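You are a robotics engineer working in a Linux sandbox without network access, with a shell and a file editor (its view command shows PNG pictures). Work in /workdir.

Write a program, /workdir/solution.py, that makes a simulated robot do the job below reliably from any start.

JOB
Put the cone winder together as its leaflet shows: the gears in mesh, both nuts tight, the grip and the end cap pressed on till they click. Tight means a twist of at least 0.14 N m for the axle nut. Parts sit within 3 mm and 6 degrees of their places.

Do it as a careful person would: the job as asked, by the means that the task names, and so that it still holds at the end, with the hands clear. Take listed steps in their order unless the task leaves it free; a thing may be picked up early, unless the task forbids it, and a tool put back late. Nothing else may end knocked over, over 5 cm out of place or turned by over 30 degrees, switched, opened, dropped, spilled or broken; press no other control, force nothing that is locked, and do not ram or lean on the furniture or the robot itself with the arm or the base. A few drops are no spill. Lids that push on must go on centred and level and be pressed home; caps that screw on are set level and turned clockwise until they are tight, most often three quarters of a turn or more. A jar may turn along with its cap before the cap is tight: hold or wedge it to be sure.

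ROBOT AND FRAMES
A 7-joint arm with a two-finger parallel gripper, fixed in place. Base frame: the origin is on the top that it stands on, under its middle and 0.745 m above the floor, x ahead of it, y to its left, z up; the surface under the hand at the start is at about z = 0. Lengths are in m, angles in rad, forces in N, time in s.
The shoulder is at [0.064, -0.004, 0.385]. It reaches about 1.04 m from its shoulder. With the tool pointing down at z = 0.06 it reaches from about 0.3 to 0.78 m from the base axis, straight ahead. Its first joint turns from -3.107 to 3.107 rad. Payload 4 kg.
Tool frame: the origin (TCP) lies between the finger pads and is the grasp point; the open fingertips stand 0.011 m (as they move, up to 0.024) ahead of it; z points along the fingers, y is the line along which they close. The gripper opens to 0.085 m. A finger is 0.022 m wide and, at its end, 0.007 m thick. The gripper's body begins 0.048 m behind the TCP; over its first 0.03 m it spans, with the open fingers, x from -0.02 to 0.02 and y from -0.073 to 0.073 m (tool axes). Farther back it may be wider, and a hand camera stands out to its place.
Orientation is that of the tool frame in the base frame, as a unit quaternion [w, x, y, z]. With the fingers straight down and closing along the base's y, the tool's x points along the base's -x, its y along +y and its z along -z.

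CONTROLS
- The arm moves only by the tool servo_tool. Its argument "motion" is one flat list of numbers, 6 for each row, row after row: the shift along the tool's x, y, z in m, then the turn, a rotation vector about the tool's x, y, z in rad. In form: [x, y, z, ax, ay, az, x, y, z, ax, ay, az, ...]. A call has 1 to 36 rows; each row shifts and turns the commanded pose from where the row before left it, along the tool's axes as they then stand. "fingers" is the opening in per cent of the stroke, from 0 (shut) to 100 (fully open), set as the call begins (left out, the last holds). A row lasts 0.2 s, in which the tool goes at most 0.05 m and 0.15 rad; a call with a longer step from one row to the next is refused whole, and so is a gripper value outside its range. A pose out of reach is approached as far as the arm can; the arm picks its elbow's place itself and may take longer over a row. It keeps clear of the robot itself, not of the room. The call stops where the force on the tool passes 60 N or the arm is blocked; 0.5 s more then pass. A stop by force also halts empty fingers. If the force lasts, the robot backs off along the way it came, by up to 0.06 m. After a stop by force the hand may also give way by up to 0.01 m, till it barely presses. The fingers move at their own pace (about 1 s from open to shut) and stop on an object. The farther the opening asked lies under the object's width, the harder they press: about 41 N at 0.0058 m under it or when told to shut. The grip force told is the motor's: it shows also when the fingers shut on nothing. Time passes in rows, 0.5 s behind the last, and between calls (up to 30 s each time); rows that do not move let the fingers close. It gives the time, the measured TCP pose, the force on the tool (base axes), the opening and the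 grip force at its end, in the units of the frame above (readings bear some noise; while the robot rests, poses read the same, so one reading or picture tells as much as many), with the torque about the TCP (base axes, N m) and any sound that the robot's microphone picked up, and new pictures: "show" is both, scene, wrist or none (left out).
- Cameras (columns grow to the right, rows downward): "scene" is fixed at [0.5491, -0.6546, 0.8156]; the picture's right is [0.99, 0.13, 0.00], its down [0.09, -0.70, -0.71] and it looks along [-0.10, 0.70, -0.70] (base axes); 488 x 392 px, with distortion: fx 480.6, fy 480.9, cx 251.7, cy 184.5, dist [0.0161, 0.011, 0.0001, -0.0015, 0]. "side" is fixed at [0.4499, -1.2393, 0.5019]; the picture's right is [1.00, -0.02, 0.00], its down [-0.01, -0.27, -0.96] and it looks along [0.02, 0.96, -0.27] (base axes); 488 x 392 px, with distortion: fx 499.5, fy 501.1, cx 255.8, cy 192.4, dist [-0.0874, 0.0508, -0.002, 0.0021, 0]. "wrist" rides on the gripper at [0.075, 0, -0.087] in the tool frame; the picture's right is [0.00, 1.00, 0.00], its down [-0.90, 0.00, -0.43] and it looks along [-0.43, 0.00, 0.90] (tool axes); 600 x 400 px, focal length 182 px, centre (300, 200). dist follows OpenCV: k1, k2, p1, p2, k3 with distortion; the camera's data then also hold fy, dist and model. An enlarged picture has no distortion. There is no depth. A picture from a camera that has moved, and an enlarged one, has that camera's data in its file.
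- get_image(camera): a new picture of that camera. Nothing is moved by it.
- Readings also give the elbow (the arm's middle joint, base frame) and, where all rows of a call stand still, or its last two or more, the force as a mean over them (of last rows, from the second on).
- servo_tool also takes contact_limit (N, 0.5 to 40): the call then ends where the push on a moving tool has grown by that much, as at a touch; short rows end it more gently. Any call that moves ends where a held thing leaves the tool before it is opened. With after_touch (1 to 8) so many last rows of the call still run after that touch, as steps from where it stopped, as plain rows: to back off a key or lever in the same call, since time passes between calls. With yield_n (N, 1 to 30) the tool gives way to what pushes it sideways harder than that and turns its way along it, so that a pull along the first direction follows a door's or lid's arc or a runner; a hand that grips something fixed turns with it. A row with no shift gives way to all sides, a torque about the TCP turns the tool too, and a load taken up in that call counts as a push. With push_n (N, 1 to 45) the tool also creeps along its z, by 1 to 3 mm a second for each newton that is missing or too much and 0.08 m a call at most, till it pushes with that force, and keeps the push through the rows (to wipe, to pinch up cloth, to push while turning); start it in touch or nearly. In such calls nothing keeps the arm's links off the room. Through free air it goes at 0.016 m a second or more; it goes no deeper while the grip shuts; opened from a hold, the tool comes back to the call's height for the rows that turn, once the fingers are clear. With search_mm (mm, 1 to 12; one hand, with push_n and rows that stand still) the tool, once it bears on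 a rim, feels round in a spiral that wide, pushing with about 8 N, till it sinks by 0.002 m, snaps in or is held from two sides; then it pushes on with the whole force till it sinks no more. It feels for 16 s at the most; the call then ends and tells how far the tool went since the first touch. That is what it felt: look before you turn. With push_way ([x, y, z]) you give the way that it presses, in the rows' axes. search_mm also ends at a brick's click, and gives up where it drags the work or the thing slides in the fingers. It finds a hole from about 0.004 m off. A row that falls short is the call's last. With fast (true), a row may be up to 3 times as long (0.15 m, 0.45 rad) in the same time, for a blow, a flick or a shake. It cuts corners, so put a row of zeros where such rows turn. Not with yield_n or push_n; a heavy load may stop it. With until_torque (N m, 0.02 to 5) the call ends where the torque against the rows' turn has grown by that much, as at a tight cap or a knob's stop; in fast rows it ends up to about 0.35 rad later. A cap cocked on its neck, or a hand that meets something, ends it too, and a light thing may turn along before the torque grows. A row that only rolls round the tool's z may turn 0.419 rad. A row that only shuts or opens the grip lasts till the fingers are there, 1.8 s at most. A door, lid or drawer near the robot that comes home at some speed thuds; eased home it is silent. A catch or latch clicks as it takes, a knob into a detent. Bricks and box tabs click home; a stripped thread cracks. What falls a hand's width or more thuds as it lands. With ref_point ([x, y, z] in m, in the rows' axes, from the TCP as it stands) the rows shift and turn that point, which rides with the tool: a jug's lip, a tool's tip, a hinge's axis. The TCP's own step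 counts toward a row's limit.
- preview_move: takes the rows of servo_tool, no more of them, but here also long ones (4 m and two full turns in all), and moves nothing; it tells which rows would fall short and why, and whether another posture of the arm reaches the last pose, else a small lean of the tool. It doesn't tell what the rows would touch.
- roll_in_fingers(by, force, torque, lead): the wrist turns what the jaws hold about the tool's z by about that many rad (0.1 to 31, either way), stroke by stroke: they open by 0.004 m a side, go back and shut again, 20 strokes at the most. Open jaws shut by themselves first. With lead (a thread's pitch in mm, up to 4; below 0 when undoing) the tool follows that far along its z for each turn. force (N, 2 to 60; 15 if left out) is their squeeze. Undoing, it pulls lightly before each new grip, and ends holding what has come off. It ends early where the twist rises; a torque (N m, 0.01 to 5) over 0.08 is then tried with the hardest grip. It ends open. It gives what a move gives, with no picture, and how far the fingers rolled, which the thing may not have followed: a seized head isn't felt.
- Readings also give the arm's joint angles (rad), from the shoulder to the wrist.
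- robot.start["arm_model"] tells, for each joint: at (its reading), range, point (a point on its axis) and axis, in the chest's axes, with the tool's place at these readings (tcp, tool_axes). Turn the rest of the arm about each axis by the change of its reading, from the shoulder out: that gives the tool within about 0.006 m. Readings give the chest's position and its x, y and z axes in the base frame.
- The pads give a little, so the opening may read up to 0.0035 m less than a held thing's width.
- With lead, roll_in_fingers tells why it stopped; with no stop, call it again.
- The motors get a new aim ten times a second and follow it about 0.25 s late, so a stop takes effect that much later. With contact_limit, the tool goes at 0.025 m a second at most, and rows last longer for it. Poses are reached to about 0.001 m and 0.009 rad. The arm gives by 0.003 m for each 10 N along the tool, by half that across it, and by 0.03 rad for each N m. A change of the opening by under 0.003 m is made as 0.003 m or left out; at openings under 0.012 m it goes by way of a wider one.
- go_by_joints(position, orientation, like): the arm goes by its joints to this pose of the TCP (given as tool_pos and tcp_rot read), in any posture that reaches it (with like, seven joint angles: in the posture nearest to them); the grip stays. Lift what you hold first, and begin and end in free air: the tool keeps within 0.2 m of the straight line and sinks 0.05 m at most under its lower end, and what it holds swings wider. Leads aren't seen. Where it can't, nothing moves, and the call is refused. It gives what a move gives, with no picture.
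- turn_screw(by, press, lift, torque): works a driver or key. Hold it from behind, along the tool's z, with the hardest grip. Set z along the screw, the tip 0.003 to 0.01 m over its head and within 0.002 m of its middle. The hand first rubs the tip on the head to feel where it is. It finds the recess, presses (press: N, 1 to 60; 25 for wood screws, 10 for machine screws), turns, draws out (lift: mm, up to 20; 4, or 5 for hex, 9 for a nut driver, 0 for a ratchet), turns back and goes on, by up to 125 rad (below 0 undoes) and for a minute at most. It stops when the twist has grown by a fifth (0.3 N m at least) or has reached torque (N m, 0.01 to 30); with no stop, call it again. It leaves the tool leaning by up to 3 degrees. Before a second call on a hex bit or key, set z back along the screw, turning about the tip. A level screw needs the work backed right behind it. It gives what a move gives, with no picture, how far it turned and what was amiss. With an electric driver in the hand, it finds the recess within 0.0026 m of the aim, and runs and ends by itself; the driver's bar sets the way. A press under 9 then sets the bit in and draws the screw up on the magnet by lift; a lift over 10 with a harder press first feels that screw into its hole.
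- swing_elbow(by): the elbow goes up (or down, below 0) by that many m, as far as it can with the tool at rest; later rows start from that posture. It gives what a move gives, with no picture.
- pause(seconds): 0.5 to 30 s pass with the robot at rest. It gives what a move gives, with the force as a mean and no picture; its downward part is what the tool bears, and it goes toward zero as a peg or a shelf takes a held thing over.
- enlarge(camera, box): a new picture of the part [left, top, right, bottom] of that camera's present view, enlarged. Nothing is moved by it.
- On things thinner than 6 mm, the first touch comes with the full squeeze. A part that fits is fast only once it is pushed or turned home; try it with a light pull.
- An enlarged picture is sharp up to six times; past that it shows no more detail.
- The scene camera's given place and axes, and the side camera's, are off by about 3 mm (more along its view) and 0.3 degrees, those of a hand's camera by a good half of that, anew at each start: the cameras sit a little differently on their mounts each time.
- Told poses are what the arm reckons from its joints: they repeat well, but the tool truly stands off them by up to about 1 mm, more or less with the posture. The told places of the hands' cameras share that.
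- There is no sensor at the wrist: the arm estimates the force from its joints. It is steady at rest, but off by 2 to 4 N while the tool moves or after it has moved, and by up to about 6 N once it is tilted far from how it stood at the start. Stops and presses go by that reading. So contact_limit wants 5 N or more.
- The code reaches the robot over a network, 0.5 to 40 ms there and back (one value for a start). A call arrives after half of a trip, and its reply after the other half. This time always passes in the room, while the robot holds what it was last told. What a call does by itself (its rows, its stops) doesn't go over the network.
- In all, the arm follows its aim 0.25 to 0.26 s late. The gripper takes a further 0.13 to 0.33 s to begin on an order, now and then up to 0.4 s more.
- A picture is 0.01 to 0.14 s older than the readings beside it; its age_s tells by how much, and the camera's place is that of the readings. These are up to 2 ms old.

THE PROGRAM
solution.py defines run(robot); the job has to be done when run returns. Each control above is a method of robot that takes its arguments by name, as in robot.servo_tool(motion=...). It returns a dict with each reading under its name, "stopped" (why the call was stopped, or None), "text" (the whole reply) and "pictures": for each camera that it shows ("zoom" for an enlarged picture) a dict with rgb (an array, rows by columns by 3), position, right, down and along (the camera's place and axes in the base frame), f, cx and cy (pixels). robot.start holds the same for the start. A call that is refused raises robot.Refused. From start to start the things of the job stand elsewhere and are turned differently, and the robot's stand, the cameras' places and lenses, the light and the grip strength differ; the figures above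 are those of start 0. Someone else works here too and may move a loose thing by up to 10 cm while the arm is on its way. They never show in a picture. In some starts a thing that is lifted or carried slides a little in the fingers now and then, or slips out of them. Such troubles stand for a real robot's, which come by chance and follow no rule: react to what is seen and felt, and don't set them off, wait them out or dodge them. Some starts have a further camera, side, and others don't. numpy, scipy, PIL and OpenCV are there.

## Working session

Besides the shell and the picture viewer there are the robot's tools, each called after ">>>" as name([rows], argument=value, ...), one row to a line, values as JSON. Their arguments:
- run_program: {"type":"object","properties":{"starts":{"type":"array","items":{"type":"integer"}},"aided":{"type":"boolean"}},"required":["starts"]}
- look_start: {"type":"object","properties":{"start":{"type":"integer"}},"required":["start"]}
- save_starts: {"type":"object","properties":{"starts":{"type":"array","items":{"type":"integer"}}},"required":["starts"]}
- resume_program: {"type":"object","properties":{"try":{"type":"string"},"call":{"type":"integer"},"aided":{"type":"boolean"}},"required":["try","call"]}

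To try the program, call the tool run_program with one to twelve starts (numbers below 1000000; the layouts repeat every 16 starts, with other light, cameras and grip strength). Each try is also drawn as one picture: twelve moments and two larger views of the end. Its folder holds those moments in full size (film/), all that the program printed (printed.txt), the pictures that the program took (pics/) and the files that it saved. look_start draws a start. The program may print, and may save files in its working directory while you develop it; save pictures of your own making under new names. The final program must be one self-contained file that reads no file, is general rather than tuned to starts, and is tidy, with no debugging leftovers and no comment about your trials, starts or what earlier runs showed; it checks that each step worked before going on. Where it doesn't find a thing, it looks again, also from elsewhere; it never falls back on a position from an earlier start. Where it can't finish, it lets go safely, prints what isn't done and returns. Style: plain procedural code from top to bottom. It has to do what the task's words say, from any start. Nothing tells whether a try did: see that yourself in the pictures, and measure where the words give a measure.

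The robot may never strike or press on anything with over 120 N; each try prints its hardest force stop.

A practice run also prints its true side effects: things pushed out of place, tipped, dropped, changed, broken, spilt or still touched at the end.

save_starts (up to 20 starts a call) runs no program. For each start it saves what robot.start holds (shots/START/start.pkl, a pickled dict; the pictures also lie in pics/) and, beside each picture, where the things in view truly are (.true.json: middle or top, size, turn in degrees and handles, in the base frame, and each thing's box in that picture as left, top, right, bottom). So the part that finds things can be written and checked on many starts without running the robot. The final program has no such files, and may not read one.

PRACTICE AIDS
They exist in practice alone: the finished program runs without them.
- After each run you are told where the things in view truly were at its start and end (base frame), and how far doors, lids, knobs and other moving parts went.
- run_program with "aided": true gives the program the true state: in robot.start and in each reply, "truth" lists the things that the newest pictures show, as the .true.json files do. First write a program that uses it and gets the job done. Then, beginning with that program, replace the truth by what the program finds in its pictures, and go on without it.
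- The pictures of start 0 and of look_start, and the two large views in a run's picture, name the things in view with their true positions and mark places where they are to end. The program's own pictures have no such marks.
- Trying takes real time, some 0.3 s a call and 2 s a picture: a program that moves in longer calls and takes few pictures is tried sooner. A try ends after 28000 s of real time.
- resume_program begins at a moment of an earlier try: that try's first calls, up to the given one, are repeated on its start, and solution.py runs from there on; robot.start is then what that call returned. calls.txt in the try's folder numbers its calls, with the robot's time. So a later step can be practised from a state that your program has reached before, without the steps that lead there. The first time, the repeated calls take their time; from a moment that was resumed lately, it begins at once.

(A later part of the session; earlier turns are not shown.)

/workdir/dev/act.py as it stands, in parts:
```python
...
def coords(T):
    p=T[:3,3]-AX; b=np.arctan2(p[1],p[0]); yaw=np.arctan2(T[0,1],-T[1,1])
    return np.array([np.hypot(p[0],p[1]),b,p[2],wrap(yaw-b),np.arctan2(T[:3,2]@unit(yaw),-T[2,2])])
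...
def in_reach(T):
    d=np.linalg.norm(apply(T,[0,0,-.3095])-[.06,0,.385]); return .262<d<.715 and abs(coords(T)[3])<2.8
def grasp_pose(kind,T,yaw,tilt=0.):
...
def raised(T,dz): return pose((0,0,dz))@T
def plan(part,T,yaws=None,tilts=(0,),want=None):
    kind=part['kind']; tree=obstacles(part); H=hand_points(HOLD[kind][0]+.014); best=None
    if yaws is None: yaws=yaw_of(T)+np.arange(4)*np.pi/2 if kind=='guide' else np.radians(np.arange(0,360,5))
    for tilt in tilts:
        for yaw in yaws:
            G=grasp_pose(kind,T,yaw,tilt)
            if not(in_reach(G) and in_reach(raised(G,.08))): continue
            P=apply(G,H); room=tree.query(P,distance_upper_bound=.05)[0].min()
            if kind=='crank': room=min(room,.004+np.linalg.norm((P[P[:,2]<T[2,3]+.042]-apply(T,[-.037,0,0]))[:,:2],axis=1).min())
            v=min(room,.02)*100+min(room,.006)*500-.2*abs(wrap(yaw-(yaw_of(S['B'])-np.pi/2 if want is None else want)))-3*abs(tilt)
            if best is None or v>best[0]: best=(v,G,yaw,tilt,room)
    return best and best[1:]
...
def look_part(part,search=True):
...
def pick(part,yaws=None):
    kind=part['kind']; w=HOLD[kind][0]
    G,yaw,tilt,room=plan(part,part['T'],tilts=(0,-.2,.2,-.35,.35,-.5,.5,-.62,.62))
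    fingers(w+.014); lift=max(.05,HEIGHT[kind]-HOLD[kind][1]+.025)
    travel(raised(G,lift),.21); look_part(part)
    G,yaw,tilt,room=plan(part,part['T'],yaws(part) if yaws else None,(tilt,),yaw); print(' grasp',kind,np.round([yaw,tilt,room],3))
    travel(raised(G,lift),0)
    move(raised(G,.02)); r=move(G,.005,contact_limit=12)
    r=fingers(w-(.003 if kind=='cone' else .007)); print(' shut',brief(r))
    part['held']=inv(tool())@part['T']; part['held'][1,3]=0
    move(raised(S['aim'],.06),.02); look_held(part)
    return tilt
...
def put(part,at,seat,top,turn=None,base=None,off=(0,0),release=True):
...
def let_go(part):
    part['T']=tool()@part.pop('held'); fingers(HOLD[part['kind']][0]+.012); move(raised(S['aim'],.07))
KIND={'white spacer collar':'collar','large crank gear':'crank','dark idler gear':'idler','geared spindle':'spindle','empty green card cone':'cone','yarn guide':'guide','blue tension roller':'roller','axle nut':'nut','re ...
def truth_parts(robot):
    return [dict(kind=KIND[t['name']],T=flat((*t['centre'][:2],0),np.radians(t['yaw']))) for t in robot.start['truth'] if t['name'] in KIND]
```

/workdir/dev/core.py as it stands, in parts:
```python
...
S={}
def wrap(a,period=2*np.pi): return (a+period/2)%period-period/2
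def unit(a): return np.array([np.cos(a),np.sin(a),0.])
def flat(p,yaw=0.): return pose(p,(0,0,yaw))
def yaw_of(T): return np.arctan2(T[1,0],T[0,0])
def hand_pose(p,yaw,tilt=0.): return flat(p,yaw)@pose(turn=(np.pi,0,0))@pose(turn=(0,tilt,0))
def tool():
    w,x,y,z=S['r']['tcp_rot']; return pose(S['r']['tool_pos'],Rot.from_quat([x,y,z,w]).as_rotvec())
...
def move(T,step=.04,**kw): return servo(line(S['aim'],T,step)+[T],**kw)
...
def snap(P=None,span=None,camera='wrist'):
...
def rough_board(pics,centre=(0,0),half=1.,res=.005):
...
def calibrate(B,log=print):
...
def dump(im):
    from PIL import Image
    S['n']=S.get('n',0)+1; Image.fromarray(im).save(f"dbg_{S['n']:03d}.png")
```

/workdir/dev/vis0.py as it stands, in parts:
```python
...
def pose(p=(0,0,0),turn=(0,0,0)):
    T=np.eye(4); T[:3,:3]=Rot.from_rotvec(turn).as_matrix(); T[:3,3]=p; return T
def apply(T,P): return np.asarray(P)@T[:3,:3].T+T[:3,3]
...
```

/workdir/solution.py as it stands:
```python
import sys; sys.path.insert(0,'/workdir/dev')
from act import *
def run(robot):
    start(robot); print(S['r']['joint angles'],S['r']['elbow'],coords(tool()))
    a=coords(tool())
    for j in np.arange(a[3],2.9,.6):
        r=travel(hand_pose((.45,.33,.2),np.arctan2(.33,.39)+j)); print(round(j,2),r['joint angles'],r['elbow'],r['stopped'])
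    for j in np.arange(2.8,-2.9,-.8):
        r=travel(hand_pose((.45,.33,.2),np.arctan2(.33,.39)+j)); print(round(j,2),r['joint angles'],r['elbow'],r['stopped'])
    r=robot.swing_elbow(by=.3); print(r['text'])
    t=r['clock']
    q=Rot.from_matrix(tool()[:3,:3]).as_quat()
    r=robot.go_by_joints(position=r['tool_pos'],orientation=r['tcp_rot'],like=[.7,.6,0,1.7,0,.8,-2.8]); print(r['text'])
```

```bash
cd /workdir
cat >> dev/act.py <<'EOF'

def forward(q):
    m=S['arm']; T=pose(S['chest']); J=[]
    for a,p,u in zip(np.array(q)-m['at'],np.array(m['point']),np.array(m['axis'])):
        J.append((apply(T,p),T[:3,:3]@u)); R=cv2.Rodrigues(u*a)[0]; D=np.eye(4); D[:3,:3]=R; D[:3,3]=p-R@p; T=T@D
    E=np.eye(4); E[:3,:3]=np.transpose(m['tool_axes']); E[:3,3]=m['tcp']; T=T@E
    return T,np.array([[*np.cross(u,T[:3,3]-p),*u] for p,u in J]).T
def posture(T):
    w=apply(T,[0,0,-.3095])-[.06,0,.385]; d=np.linalg.norm(w); b=np.arctan2(w[1],w[0]); U,F=.4208,.3143
    if not .255<d<.725: return None
    q2=np.arccos(w[2]/d)-np.arccos((U*U+d*d-F*F)/(2*U*d)); q4=np.arccos((d*d-U*U-F*F)/(2*U*F))
    q=np.array([b,q2,0,q4,0,np.arctan2(T[:3,2]@unit(b),T[2,2])%(2*np.pi)-q2-q4,wrap(np.arctan2(T[0,1],-T[1,1])-b)])
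    for _ in range(8):
        A,J=forward(q); e=np.r_[T[:3,3]-A[:3,3],Rot.from_matrix(T[:3,:3]@A[:3,:3].T).as_rotvec()]
        if np.abs(e).max()<1e-3: return q if abs(q[6])<2.9 else None
        q=q+J.T@np.linalg.solve(J@J.T+1e-5*np.eye(6),e)
def jump(T):
    q=posture(T); x,y,z,w=Rot.from_matrix(T[:3,:3]).as_quat(); t=S['r']['clock']; t0=time.time(); q0=np.array(S['r']['joint angles'])
    r=S['r']=S['robot'].go_by_joints(position=T[:3,3].tolist(),orientation=[w,x,y,z],like=q.tolist()); S['aim']=T
    print('   jump',np.round(q0-q,2),'->',np.round(r['joint angles']-q,2),np.round((tool()-T)[:3,3]*1e3,1),round(r['clock']-t,1),round(time.time()-t0,1),r['stopped'])
def travel(T,z=.2):
    A=S['aim']
    if z>0:
        if A[2,3]<z-.002: move(raised(A,z-A[2,3]))
        jump(raised(T,max(0,z-T[2,3])))
    return move(T)
core.travel=travel
_start=start
def start(robot):
    _start(robot)
    if 'arm_model' in robot.start:
        S['arm']=robot.start['arm_model']; S['chest']=np.array(robot.start['chest position'])
def save(name): pickle.dump({k:S[k] for k in('B','cal','parts','aim','mount','arm','chest')},open(f'/workdir/dev/{name}.pkl','wb')); open('saved.txt','a').write(f"{name} {S['r']['clock']}\n")
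def load(name): S.update(pickle.load(open(f'/workdir/dev/{name}.pkl','rb')))
def get(kind,yaws=None):
    part=max((p for p in S['parts'] if p['kind']==kind and not p.get('done')),key=lambda p:p['T'][0,3]); part['done']=1
    print('==',kind,S['r']['clock'])
    if pick(part,yaws)!=0:
        G=flat((.48,.0,0),yaw_of(tool()@part['held']))@inv(part['held']); travel(raised(G,.02)); move(raised(G,-.001),.004,contact_limit=8); let_go(part); part['T']=flat((.48,.0,0),yaw_of(part['T'])); pick(part,yaws)
    return part
EOF
python3 - <<'EOF'
s=open('/workdir/dev/act.py').read()
s=s.replace("travel(raised(G,lift),.21); look_part(part)","""travel(raised(G,lift),.21)
    if look_part(part)<.3:
        S['robot'].get_image(camera='scene'); snap(camera='scene')
        c=min((t for t in S['truth'] if KIND.get(t['name'])==kind),key=lambda t:np.linalg.norm(t['centre']-part['T'][:3,3])); print('MOVED',c); part['T']=flat((*c['centre'][:2],0),np.radians(c['yaw'])); return pick(part,yaws)""")
s=s.replace("return .262<d<.715 and abs(coords(T)[3])<2.8","return .262<d<.715 and abs(coords(T)[3])<2.7")
s=s.replace("if not(in_reach(G) and in_reach(raised(G,.08)))","if not(in_reach(G) and in_reach(raised(G,.08)) and in_reach(raised(G,.21-G[2,3])))")
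open('/workdir/dev/act.py','w').write(s)
EOF
cat > dev/e5.py <<'EOF'
import sys; sys.path.insert(0,'/workdir/dev')
from act import *
def run(robot):
    start(robot); S['parts']=truth_parts(robot)
    B,sc=rough_board([snap(camera='scene')])
    c=B[:3,3]; b=np.arctan2(c[1],c[0])
    travel(hand_pose(c+[0,0,.3],b-2.2),.33)
    B,sc=rough_board([snap(c,.5)],c,.25,.002)
    S['B']=B=calibrate(B)
    for x,top in((-88,64.3),(-7.4,64.3),(44.2,66.8)): put(get('collar'),(x,0),18,top)
    put(get('crank',lambda p:yaw_of(p['T'])+np.radians(np.r_[-50:51:5,130:231:5])),(-88,0),28,64.3,0.)
    put(get('idler'),(-7.4,0),28,64.3,np.pi/18)
    snap(apply(B,[-.03,0,.04]),.15)
    nut=get('nut'); save('s1')
EOF
cp dev/e5.py solution.py
```

```text
(no output)
```

>>> run_program(starts=[7], aided=true)

```text
start 7: the program crashed; ended at 116 s after 65 calls; force stops 0; side effects: none; picture: runs/011_start7/film.png
truly, at the start (base frame, m): white spacer collar middle [0.319, 0.14, 0.005], turned -73.0 degrees; white spacer collar middle [0.187, 0.093, 0.005], turned 147.0 degrees; white spacer collar middle [0.373, 0.204, 0.005], turned 67.0 degrees; large crank gear middle [0.198, 0.316, 0.018], turned -5.0 degrees; dark idler gear middle [0.165, 0.438, 0.012], turned -10.0 degrees; geared spindle middle [0.584, 0.07, 0.05], turned 136.0 degrees; empty green card cone middle [0.632, 0.245, 0.055], turned 58.0 degrees; yarn guide middle [0.646, 0.421, 0.053], turned -101.0 degrees; blue tension roller middle [0.433, 0.082, 0.012], turned -156.0 degrees; axle nut middle [0.312, 0.413, 0.007], turned -29.0 degrees; axle nut middle [0.566, 0.173, 0.007], turned 127.0 degrees; red crank grip middle [0.442, 0.178, 0.024], turned 144.0 degrees; black end cap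 middle [0.381, 0.111, 0.007], turned 61.0 degrees; shaft lever middle [0.087, 0.5, 0.006], turned 0.0 degrees; shaft lever middle [0.043, 0.5, 0.006], turned 0.0 degrees; cone winder leaflet middle [0.435, 0.564, 0.133], turned 0.0 degrees
truly, at the end (base frame, m): white spacer collar middle [0.428, 0.32, 0.023], turned -43.0 degrees; white spacer collar middle [0.187, 0.093, 0.005], turned 147.0 degrees; white spacer collar middle [0.347, 0.32, 0.023], turned 53.0 degrees; large crank gear middle [0.198, 0.316, 0.018], turned -5.0 degrees; dark idler gear middle [0.165, 0.438, 0.012], turned -10.0 degrees; geared spindle middle [0.584, 0.07, 0.05], turned 136.0 degrees; empty green card cone middle [0.632, 0.245, 0.055], turned 58.0 degrees; yarn guide middle [0.646, 0.421, 0.053], turned -101.0 degrees; blue tension roller middle [0.433, 0.082, 0.012], turned -156.0 degrees; axle nut middle [0.312, 0.413, 0.007], turned -29.0 degrees; axle nut middle [0.566, 0.173, 0.007], turned 127.0 degrees; red crank grip middle [0.442, 0.178, 0.024], turned 144.0 degrees; black end cap middle [0.381, 0.111, 0.007], turned 61.0 degrees; cone winder leaflet middle [0.435, 0.564, 0.133], turned 0.0 degrees; dark swift arm middle [0.79, 0.365, 0.01], turned 90.0 degrees; shaft lever middle [0.087, 0.5, 0.006], turned 0.0 degrees
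  0.    ] -73.0 0.77
 grasp collar [4.712 0.    0.029]
 shut clock: 93.3 | tool_pos: [0.3187, 0.1409, 0.0268] | tcp_rot: [0.0, 0.708, -0.707, 0.0] | wrist_force: [-0.3, -2.0, 0.7] | mean force: [-0.39, -2.02, 0.62] | moment: [0.25, -0.01, -0.35] | finger_gap: 0.0201 | gripper_force: 38.8
 held collar [-0.61  0.28 26.77] change [-0.47  0.28 -0.03] [-0.01 -1.31  0.  ] 0.41
 place collar [5.236e+00 4.000e-03]
   jump [-0.27 -0.34  0.03  0.66 -0.04 -0.32 -0.19] -> [ 0.01 -0.    0.02  0.   -0.01 -0.    0.01] [ 0.2  0.2 -0.1] 2.4 1.6 None
 pin [-0.11  0.23  0.01] 0.66
    [ 0.4  0.2 34.6] clock: 105.0 | tool_pos: [0.4275, 0.3212, 0.0794] | tcp_rot: [0.005, 0.866, -0.5, 0.011] | wrist_force: [0.5, -1.2, 1.9] | moment: [0.2, 0.05, -0.33] | finger_gap: 0.0201 | gripper_force: 38.6 | stopped in row 6: the force on the tool changed by as much as was asked; the commanded pose now lies on the row's line, as far along as the tool got
 left 34.6
    [ -1.5   0.2 -34.6] clock: 110.5 | tool_pos: [0.426, 0.3214, 0.0448] | tcp_rot: [0.006, 0.866, -0.499, 0.008] | wrist_force: [1.2, -1.1, -1.1] | mean force: [0.37, -2.1, 5.85] | moment: [0.17, 0.3, -0.2] | finger_gap: 0.0201 | gripper_force: 38.5 | the tool went since the first touch: [-0.0015, 0.0001, -0.0348] | stopped in row 2: it sank and bears again, or is held from two sides; the commanded pose is now the measured one
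 left 0.0
== collar 112.8
Traceback (most recent call last):
  File "solution.py", line 10, in run
    for x,top in((-88,64.3),(-7.4,64.3),(44.2,66.8)): put(get('collar'),(x,0),18,top)
                                                          ~~~^^^^^^^^^^
  File "/workdir/dev/act.py", line 161, in get
    if pick(part,yaws)!=0:
       ~~~~^^^^^^^^^^^
  File "/workdir/dev/act.py", line 83, in pick
    travel(raised(G,lift),.21)
    ~~~~~~^^^^^^^^^^^^^^^^^^^^
  File "/workdir/dev/act.py", line 148, in travel
    jump(raised(T,max(0,z-T[2,3])))
    ~~~~^^^^^^^^^^^^^^^^^^^^^^^^^^^
  File "/workdir/dev/act.py", line 142, in jump
    r=S['r']=S['robot'].go_by_joints(position=T[:3,3].tolist(),orientation=[w,x,y,z],like=q.tolist()); S['aim']=T
                                                                                          ^^^^^^^^
AttributeError: 'NoneType' object has no attribute 'tolist'
```

```bash
cd /workdir; cat > p.sh <<'EOF'
d=$(ls -d runs/*/ | tail -1); [ -n "$1" ] && d=$(ls -d runs/$1*/ | tail -1); echo $d
sed -E 's/\| (tcp_rot|mean force|moment)[^|]*//g' $d/printed.txt | cut -c1-${2:-260}
EOF
sh p.sh | grep -v '^ shut' | head -60
```

```text
runs/011_start7/
   jump [ 0.55 -0.02 -0.12  0.03  0.06 -0.01  4.05] -> [ 0.02 -0.    0.04  0.   -0.03 -0.    0.03] [ 0.   0.2 -0.1] 12.3 3.8 None
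   jump [ 0.02 -0.31  0.02 -0.09 -0.01  0.4   0.31] -> [ 0.02  0.    0.03  0.   -0.04  0.    0.03] [-0.3  0.2 -0.9] 2.2 0.8 None
   jump [ 0.02 -0.    0.03  0.   -0.04  0.   -1.47] -> [-0.01  0.   -0.01 -0.    0.01  0.   -0.01] [ 0.2 -0.  -0.5] 5.1 1.8 None
   jump [-0.01  0.   -0.01 -0.    0.01  0.   -1.61] -> [-0.   -0.   -0.01  0.    0.02 -0.   -0.02] [ 0.5 -0.1 -0.3] 5.4 1.6 None
   jump [-0.01 -0.   -0.01  0.    0.02 -0.   -1.62] -> [-0.01  0.   -0.02 -0.01  0.02  0.01 -0.02] [ 0.6  0.2 -0.1] 5.4 1.6 None
board [0.4344 0.3207 0.    ] 0.01 0.56 cal [-0.04  0.92  2.37  0.87 -3.43 -1.68]
== collar 38.8
   jump [ 0.08  0.24 -0.02 -0.49  0.02  0.24  4.01] -> [ 0.02 -0.    0.03  0.   -0.02 -0.    0.02] [ 0.  -0.2  0.1] 12.2 3.5 None
 look collar [0.3725 0.2055 0.    ] 67.0 0.8
 grasp collar [4.974 0.    0.022]
 held collar [-0.55  0.1  26.79] change [-0.34  0.1  -0.01] [ 0.   -1.37  0.  ] 0.45
 place collar [4.712e+00 4.000e-03]
   jump [-0.29 -0.14  0.03  0.28 -0.04 -0.16  0.61] -> [ 0.02 -0.    0.03  0.   -0.02  0.    0.02] [-0.1  0.3 -0. ] 2.5 1.8 None
 pin [0.03 0.1  0.04] 0.61
    [0.7 0.2 0.1] clock: 78.3 | tool_pos: [0.3471, 0.321, 0.0449] | wrist_force: [0.8, -0.8, 2.3] | finger_gap: 0.0194 | gripper_force: 38.6
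 left 0.1
== collar 80.6
   jump [ 0.38  0.23  0.03 -0.44  0.    0.22 -0.35] -> [ 0.04 -0.    0.05 -0.   -0.02  0.    0.03] [-0.1 -0.3  0.4] 1.9 0.6 None
 look collar [0.3183 0.141  0.    ] -73.0 0.77
 grasp collar [4.712 0.    0.029]
 held collar [-0.61  0.28 26.77] change [-0.47  0.28 -0.03] [-0.01 -1.31  0.  ] 0.41
 place collar [5.236e+00 4.000e-03]
   jump [-0.27 -0.34  0.03  0.66 -0.04 -0.32 -0.19] -> [ 0.01 -0.    0.02  0.   -0.01 -0.    0.01] [ 0.2  0.2 -0.1] 2.4 1.6 None
 pin [-0.11  0.23  0.01] 0.66
    [ 0.4  0.2 34.6] clock: 105.0 | tool_pos: [0.4275, 0.3212, 0.0794] | wrist_force: [0.5, -1.2, 1.9] | finger_gap: 0.0201 | gripper_force: 38.6 | stopped in row 6: the force on the tool changed by as much as was asked; the commanded pose now lies on the row'
 left 34.6
    [ -1.5   0.2 -34.6] clock: 110.5 | tool_pos: [0.426, 0.3214, 0.0448] | wrist_force: [1.2, -1.1, -1.1] | finger_gap: 0.0201 | gripper_force: 38.5 | the tool went since the first touch: [-0.0015, 0.0001, -0.0348] | stopped in row 2: it sank and bears again, 
 left 0.0
== collar 112.8
Traceback (most recent call last):
  File "solution.py", line 10, in run
    for x,top in((-88,64.3),(-7.4,64.3),(44.2,66.8)): put(get('collar'),(x,0),18,top)
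                                                          ~~~^^^^^^^^^^
  File "/workdir/dev/act.py", line 161, in get
    if pick(part,yaws)!=0:
       ~~~~^^^^^^^^^^^
  File "/workdir/dev/act.py", line 83, in pick
    travel(raised(G,lift),.21)
    ~~~~~~^^^^^^^^^^^^^^^^^^^^
  File "/workdir/dev/act.py", line 148, in travel
    jump(raised(T,max(0,z-T[2,3])))
    ~~~~^^^^^^^^^^^^^^^^^^^^^^^^^^^
  File "/workdir/dev/act.py", line 142, in jump
    r=S['r']=S['robot'].go_by_joints(position=T[:3,3].tolist(),orientation=[w,x,y,z],like=q.tolist()); S['aim']=T
                                                                                          ^^^^^^^^
AttributeError: 'NoneType' object has no attribute 'tolist'
```

```bash
cd /workdir; ls; cat dev/vis0.py
```

```text
dev
mont.py
p.sh
pics
runs
shots
solution.py
start0
tr.py
import numpy as np, cv2
from scipy.spatial.transform import Rotation as Rot
from scipy.optimize import least_squares
MM=.001
def pose(p=(0,0,0),turn=(0,0,0)):
    T=np.eye(4); T[:3,:3]=Rot.from_rotvec(turn).as_matrix(); T[:3,3]=p; return T
def apply(T,P): return np.asarray(P)@T[:3,:3].T+T[:3,3]
inv=np.linalg.inv
def lathe(profile,at=(0,0),sides=32):
    a=np.arange(sides)*2*np.pi/sides
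    return np.array([np.c_[at[0]+r*np.cos(a),at[1]+r*np.sin(a),0*a+z] for r,z in profile])*MM
def prism(outline,z0,z1,core=.01):
    o=np.array(outline,float); c=o.mean(0); k=c+(o-c)*core
    return np.array([np.c_[r,np.full(len(o),z)] for r,z in ((k,z0),(o,z0),(o,z1),(k,z1))])*MM
def block(x,y,z0,z1,at=(0,0)):
    return prism(np.array([(-x,-y),(x,-y),(x,y),(-x,y)])+at,z0,z1)
def teeth(n,z0,z1,flank):
    side=[(r,-w) for r,w in flank]+[(r,w) for r,w in flank[::-1]]
    return prism([(r*np.cos(a+w/r),r*np.sin(a+w/r)) for a in np.arange(n)*2*np.pi/n for r,w in side],z0,z1)
def solid(*grids,spacing=1.5):
    quads,normals,rows=[],[],[]
    for V in grids:
        W=np.roll(V,-1,1)
        Q=np.stack([V[:-1],W[:-1],W[1:],V[1:]],2)
        N=np.cross(Q[:,:,2]-Q[:,:,0],Q[:,:,3]-Q[:,:,1]); N/=np.linalg.norm(N,axis=-1,keepdims=True)+1e-15
        quads.append(Q.reshape(-1,4,3)); normals.append(N.reshape(-1,3))
        rows.append(np.stack([V[1:-1],W[1:-1],N[:-1],N[1:]],2).reshape(-1,4,3))
        rows.append(np.stack([V[:-1],V[1:],np.roll(N,1,1),N],2).reshape(-1,4,3))
    E=np.concatenate(rows); E=E[np.sum(E[:,2]*E[:,3],1)<.99999]
    length=np.linalg.norm(E[:,1]-E[:,0],axis=1)
    n=np.maximum(1,np.round(length/(spacing*MM))).astype(int)
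    i=np.repeat(np.arange(len(E)),n); t=np.concatenate([(np.arange(k)+.5)/k for k in n])
    return dict(quads=np.concatenate(quads),normals=np.concatenate(normals),points=E[i,0]+t[:,None]*(E[i,1]-E[i,0]),
        along=(E[i,1]-E[i,0])/length[i,None],faces=E[i,2:],weight=(length/n)[i],crease=np.sum(E[i,2]*E[i,3],1)<.8)
def pixels(pic,C):
    return C[...,:2]/C[...,2:]*pic['f']+pic['c']
def hidden(model,eye,P):
    Q,N=model['quads'],model['normals']
    h=np.sum((eye-Q[:,0])*N,1); Q,N,h=Q[h>0]-eye,N[h>0],h[h>0]
    D=P-eye
    side=np.cross(Q,np.roll(Q,-1,1))
    hit=(D@N.T+h<-.0003)
    for k in range(4): hit&=D@side[:,k].T<=0
    return hit.any(1)
def outline(model,pic,T,covers=()):
    V=inv(pic['T'])@T; eye=inv(V)[:3,3]
    facing=np.einsum('ijk,ik->ij',model['faces'],eye-model['points'])>0
    i=np.flatnonzero((facing[:,0]!=facing[:,1])|(facing[:,0]&model['crease']))
    i=i[~hidden(model,eye,model['points'][i])]
    for m,U in covers: i=i[~hidden(m,apply(inv(U),pic['T'][:3,3]),apply(inv(U)@T,model['points'][i]))]
    P=model['points'][i]; uv=pixels(pic,apply(V,P))
    d=pixels(pic,apply(V,P+1e-4*model['along'][i]))-uv
    size=np.linalg.norm(d,axis=1)+1e-9
    ok=(uv>3).all(1)&(uv<np.array(pic['rgb'].shape[1::-1])-4).all(1)
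    return i[ok],uv[ok],(np.c_[-d[:,1],d[:,0]]/size[:,None])[ok],(size*model['weight'][i]*1e4)[ok]
def slopes(pic,blur):
    key=('slopes',blur)
    if key not in pic:
        im=cv2.GaussianBlur(np.sqrt(pic['rgb'].astype(np.float32)+4),(0,0),blur)
        pic[key]=[cv2.Sobel(im,cv2.CV_32F,*d,scale=blur/8) for d in ((1,0),(0,1))]
    return pic[key]
def sample(im,uv):
    uv=uv.astype(np.float32)
    return cv2.remap(im,uv[...,0],uv[...,1],cv2.INTER_LINEAR)
def strength(pic,uv,n,blur):
    gx,gy=(sample(g,uv) for g in slopes(pic,blur))
    a,b=n[:,0,None,None],n[:,1,None,None]
    return np.linalg.norm(gx*a+gy*b,axis=-1),np.linalg.norm(gy*a-gx*b,axis=-1)
def support(pic,uv,n,blur):
    s,t=strength(pic,uv,n,blur)
    return (s*s-t*t)/(s*s+t*t+.12**2)*(.6+.4*s/(s+.6))
def best_shift(pic,uv,n,w,reach,step=2,blur=1.5):
    k=slice(None,None,len(uv)//150+1); uv,n,w=uv[k],n[k],w[k]
    g=np.arange(-reach,reach+.1,step); G=np.stack(np.meshgrid(g,g),-1).reshape(-1,2)
    s=w@support(pic,uv[:,None]+G,n,blur)/w.sum()
    return G[np.argmax(s)],s.max()
def nearest_edges(pic,uv,n,reach,blur=1.):
    d=np.arange(-reach-.5,reach+.6,.5)
    s,t=strength(pic,uv[:,None]+d[:,None]*n[:,None],n,blur)
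    peak=(s[:,1:-1]>=s[:,:-2])&(s[:,1:-1]>s[:,2:])&(s[:,1:-1]>1.5*t[:,1:-1])
    q=peak*s[:,1:-1]/(s[:,1:-1]+.25)*np.exp(-(d[1:-1]/reach)**2)
    k=np.argmax(q,1); r=np.arange(len(k))
    a,b,c=s[r,k],s[r,k+1],s[r,k+2]
    off=d[k+1]+.25*np.clip((a-c)/(a-2*b+c-1e-9),-1,1)
    return off,(q[r,k]>0)*b*b/(b*b+.15**2)
def picture(z,cal=None):
    T=np.eye(4); T[:3,:3]=np.array([z['right'],z['down'],z['along']]).T; T[:3,3]=z['position']
    return dict(told=T,T=T if cal is None else T@pose(cal[:3],cal[3:6]),f=z['f'],c=np.array([z['cx'],z['cy']])-.5,rgb=z['rgb'])
def draw(pic,model,T,covers=(),k=1):
    im=cv2.resize(pic['rgb'],None,fx=k,fy=k,interpolation=cv2.INTER_CUBIC)
    for u in outline(model,pic,T,covers)[1]: cv2.circle(im,tuple(int(round(v)) for v in ((u+.5)*k-.5)*8),6,(255,0,255),-1,cv2.LINE_AA,3)
    return im
```

```bash
cd /workdir; cat dev/core.py
```

```text
from vis0 import *
import pickle, time
S={}
def wrap(a,period=2*np.pi): return (a+period/2)%period-period/2
def unit(a): return np.array([np.cos(a),np.sin(a),0.])
def flat(p,yaw=0.): return pose(p,(0,0,yaw))
def yaw_of(T): return np.arctan2(T[1,0],T[0,0])
def hand_pose(p,yaw,tilt=0.): return flat(p,yaw)@pose(turn=(np.pi,0,0))@pose(turn=(0,tilt,0))
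def tool():
    w,x,y,z=S['r']['tcp_rot']; return pose(S['r']['tool_pos'],Rot.from_quat([x,y,z,w]).as_rotvec())
def brief(r): return ' | '.join(l for l in r['text'].split('\n') if not l.startswith(('chest','elbow','joint')))
def servo(poses,**kw):
    for k in range(0,len(poses),36):
        rows=[]
        for T in poses[k:k+36]:
            D=inv(S['aim'])@T; rows+=[*D[:3,3],*Rot.from_matrix(D[:3,:3]).as_rotvec()]; S['aim']=T
        r=S['r']=S['robot'].servo_tool(motion=[float(v) for v in rows],**kw)
        e=(tool()-S['aim'])[:3,3]
        if S.get('v'): print('   ',np.round(e*1e3,1),brief(r))
        if r['stopped'] or 'push_n' in kw or np.linalg.norm(e)>.004: S['aim']=tool(); break
    return r
def line(A,B,step=.04):
    v=Rot.from_matrix(A[:3,:3].T@B[:3,:3]).as_rotvec(); d=B[:3,3]-A[:3,3]
    n=max(1,int(np.ceil(max(np.linalg.norm(d)/step,np.linalg.norm(v)/.14))))
    return [pose(d*t)@A@pose(turn=v*t) for t in np.arange(1,n+1)/n]
def move(T,step=.04,**kw): return servo(line(S['aim'],T,step)+[T],**kw)
def coords(T):
    p=T[:3,3]; b=np.arctan2(p[1],p[0]); yaw=np.arctan2(T[0,1],-T[1,1])
    return np.array([np.hypot(p[0],p[1]),b,p[2],wrap(yaw-b),np.arctan2(T[2,0],-T[2,2])])
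def travel(T,z=.2):
    a,b=coords(S['aim']),coords(T); z=max(z,b[2]); path=[]
    up=a.copy(); up[2]=max(z,a[2]); over=b.copy(); over[2]=z
    for u,v in ((a,up),(up,over),(over,b)):
        d=v-u; n=max(1,int(np.ceil(max(np.linalg.norm([d[0],d[1]*max(u[0],v[0]),d[2]])/.045,(abs(d[1]+d[3])+abs(d[4]))/.14))))
        for c in u+d*np.arange(1,n+1)[:,None]/n: path.append(hand_pose(c[0]*unit(c[1])+[0,0,c[2]],c[1]+c[3],c[4]))
    return servo(path+[T])
def fingers(gap): return servo([S['aim']],fingers=float(np.clip(gap/.085*100,0,100)))
def tip(gap): return np.sqrt(.0571**2-(gap/2-.005)**2)-.0325
def snap(P=None,span=None,camera='wrist'):
    base=S['wrist']; box=[0,0,600,400]
    if camera!='wrist': box=[0,0,488,392]
    elif P is not None:
        C=apply(inv(tool()@S['mount']),P); u=pixels(base,C); k=np.clip(span/C[2]*base['f']/400,1/6,1)
        half=np.array([300,200])*k; u=np.clip(u,half,[600,400]-half); box=[*(u-half),*(u+half)]
    z=S['robot'].enlarge(camera=camera,box=[float(v) for v in box])
    S['truth']=z.get('truth')
    pic=picture(z['pictures']['zoom'],S['cal'] if camera=='wrist' else None); pic['tool']=tool(); pic['gap']=S['r']['finger_gap']; return pic
def ortho(pic,centre,half,res,z,im=None):
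    g=np.arange(-half,half,res); X,Y=np.meshgrid(centre[0]+g,centre[1]+g)
    C=apply(inv(pic['T']),np.stack([X,Y,0*X+z],-1)); uv=pixels(pic,C); h,w=pic['rgb'].shape[:2]
    ok=(C[...,2]>.05)&(uv>0).all(-1)&(uv<[w-1,h-1]).all(-1)
    return sample(pic['rgb'] if im is None else im,np.where(ok[...,None],uv,0)),ok
def rough_board(pics,centre=(0,0),half=1.,res=.005):
    score=0
    for pic in pics:
        im,ok=ortho(pic,centre,half,res,.018); im=im.astype(np.float32)+6
        warm=np.log(im[...,0]/im[...,2]); red=np.log(im[...,0]/im[...,1])
        score=score+ok*(np.clip(np.minimum((warm-.6)/.3,(red-.28)/.15),0,1)-.5)
    g=np.arange(-.19,.191,res); X,Y=np.meshgrid(g,g); best=(-9,)
    for a in np.radians(np.arange(0,180,3)):
        u,v=np.abs(X*np.cos(a)+Y*np.sin(a)),np.abs(Y*np.cos(a)-X*np.sin(a))
        inside=(u<.15)&(v<.06); ring=(u<.175)&(v<.085)&~inside
        s=cv2.filter2D(score.astype(np.float32),-1,(inside/inside.sum()-ring/ring.sum()).astype(np.float32),borderType=cv2.BORDER_CONSTANT)
        j,i=np.unravel_index(np.argmax(s),s.shape)
        best=max(best,(s[j,i],centre[0]-half+i*res,centre[1]-half+j*res,a))
    return flat((best[1],best[2],0),best[3]),best[0]/len(pics)
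def fit(model,pics,T0,spread,frame=None,covers=(),shift=0,reaches=(5,3,2.5),camera=None):
    F=pose(T0[:3,3]) if frame is None else frame
    spread=np.r_[spread,np.zeros(6) if camera is None else camera]; free=np.flatnonzero(spread)
    def place(x,pic):
        v=np.zeros(12); v[free]=x*spread[free]
        T=F@pose(v[:3],v[3:6])@inv(F)@T0
        return (T if pic is None or camera is None else pic['T']@inv(pic['T']@pose(v[6:9],v[9:]))@T),v[6:]
    x=np.zeros(len(free))
    for reach in reaches:
        seen=[]
        for pic in pics:
            i,uv,n,w=outline(model,pic,place(x,pic)[0],covers)
            if len(i)<8: continue
            if shift: uv=uv+best_shift(pic,uv,n,w,shift)[0]
            off,q=nearest_edges(pic,uv,n,reach)
            seen.append((pic,model['points'][i],uv+off[:,None]*n,n,np.sqrt(q*np.minimum(w,6)/6)))
        if not seen: return T0,0.,np.zeros(6)
        def misfit(x):
            r=np.concatenate([q*np.sum((pixels(pic,apply(inv(pic['T'])@place(x,pic)[0],P))-uv)*n,1) for pic,P,uv,n,q in seen])
            c=reach/3
            return np.r_[np.sign(r)*c*np.sqrt(np.log1p((r/c)**2)),2*x]
        x=least_squares(misfit,x,max_nfev=10,diff_step=None,method='lm').x; shift=0
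    sc=[]
    for pic in pics:
        i,uv,n,w=outline(model,pic,place(x,pic)[0],covers)
        if len(i)>=8: sc.append(w@support(pic,uv[:,None],n,1.2)[:,0]/w.sum())
    T,cam=place(x,None)
    return T,(np.mean(sc) if sc else 0.),cam
Z=18
def stepped(at,sh,top): return lathe([(4,Z),(4,sh-.6),(3.4,sh),(3,sh),(3,top-1),(2,top),(.1,top)],at,24)
PINS=[stepped((-88,0),53.5,64.3),stepped((-7.4,0),53.5,64.3),lathe([(4,Z),(4,65.6),(2.8,66.8),(.1,66.8)],(44.2,0),24),stepped((112,-30),43.2,51.7)]+[lathe([(3,Z),(3,29.5),(2,30.5),(.1,30.5)],(112,y),24) for y in(16,38)]
SCREWS=[lathe([(4.5,Z-1),(4.5,Z-.4),(3.5,Z+.6),(.1,Z+.6)],(a*138.2,b*48.15),24) for a in(-1,1) for b in(-1,1)]
BOARD=solid(*PINS,*SCREWS)
def gear(n,z1):
    r=1.6*n; return teeth(n,0,z1,[(r-3.55,2.4),(r-.2,2.25),(r+3.05,.85)])
a=np.linspace(-np.pi,np.pi,13)
CRANK_PIN=lathe([(4,12),(4,35),(3,36),(.1,36)],(-37,0),24)
SHAPES={'collar':[lathe([(.1,0),(10,0),(10,10),(4.25,10),(4.25,1)])],
'crank':[gear(32,12),lathe([(15,12),(15,24),(4.2,24),(4.2,12)]),CRANK_PIN],
'idler':[gear(18,12),lathe([(12,12),(12,24),(4.25,24),(4.25,12)])],
'nut':[lathe([(.1,0),(7,0),(7,4.5),(11,4.5),(11,12.4),(10.4,13),(3.2,13),(3.2,1)])],
'grip':[lathe([(.1,0),(8.3,0),(8.3,24),(11.2,35.5),(11.2,38),(10.4,44),(9.2,46.7),(6.8,48),(.1,48)])],
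'spindle':[gear(14,14),lathe([(.1,15.6),(27.2,15.6),(27.2,19.2),(22.6,19.2),(12.75,94.7),(8.1,99.2),(.1,99.2)])],
'roller':[lathe([(.1,0),(13,0),(13,7.2),(9.2,9.5),(9.2,14.5),(13,16.8),(13,23.2),(12.2,24),(4.15,24),(4.15,1)])],
'cap':[lathe([(.1,0),(9,0),(9,11),(8.55,12.05),(7.5,12.5),(.1,12.5)])],
'guide':[block(10.9,19.8,0,16.2),block(6.8,6.7,16.2,86.8),apply(pose((0,0,.0963),(0,np.pi/2,0)),lathe(np.c_[7.85+2.67*np.cos(a),2.67*np.sin(a)],sides=24))]+[lathe([(3.5,16.22),(3.4,16.22),(3.4,15)],(0,s*11),16) for s in(-1,1)],
'cone':[lathe([(.1,0),(25.4,0),(10.5,110.3),(8.4,110.3),(10.4,95)])]}
MODELS={k:solid(*v) for k,v in SHAPES.items()}
TEETH={'crank':32,'idler':18,'spindle':14}
HOLD={'collar':(.020,.0025),'crank':(.030,.014),'idler':(.024,.014),'nut':(.022,.0035),'grip':(.023,.02),'spindle':(.0346,.06),'roller':(.026,.003),'cap':(.018,.0025),'guide':(.0136,.045),'cone':(.029,.08)}
HEIGHT={k:m['points'][:,2].max() for k,m in MODELS.items()}
RADIUS={k:np.hypot(*m['points'][:,:2].T).max() for k,m in MODELS.items()}
def finger_cover(pic,gap):
    z=tip(gap)/MM
    return [(solid(*[block(12.5,9,z-60,z+1.2,(0,s*(gap/2/MM+8.2))) for s in(-1,1)],spacing=99),pic['tool'])]
def calibrate(B,log=print):
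    pics=[]; c=apply(B,[0.03,0,.12]); b=np.arctan2(c[1],c[0])
    for j in (-2.5,-1.,.6,2.2):
        travel(hand_pose(c,b+j),.12)
        for x in (.085,-.045): pics.append(snap(apply(B,[x,0,.035]),.13))
    for p in pics: p['cov']=finger_cover(p,p['gap'])
    S['calpics']=pics
    B=max((fit(BOARD,pics,B@flat((0,0,0),a),[.01,.01,0,0,0,.05],shift=40,reaches=(6,)) for a in(0,np.pi)),key=lambda f:f[1])[0]
    B,sc,_=fit(BOARD,pics,B,[.01,.01,0,0,0,.05],shift=16,reaches=(6,))
    B,sc,cam=fit(BOARD,pics,B,[.01,.01,0,0,0,.05],shift=16,reaches=(6,4,3,2.5),camera=[.002]*3+[.003]*3)
    S['cal']=cam; log('board',np.round(B[:3,3],4),np.degrees(yaw_of(B)).round(2),round(sc,2),'cal',np.round(cam*1e3,2))
    return B
def start(robot):
    r=robot.servo_tool(motion=[0]*6,show='wrist')
    S.update(robot=robot,r=r,cal=np.zeros(6)); S['aim']=tool()
    S['wrist']=picture(r['pictures']['wrist']); S['mount']=inv(tool())@S['wrist']['T']
def dump(im):
    from PIL import Image
    S['n']=S.get('n',0)+1; Image.fromarray(im).save(f"dbg_{S['n']:03d}.png")
```

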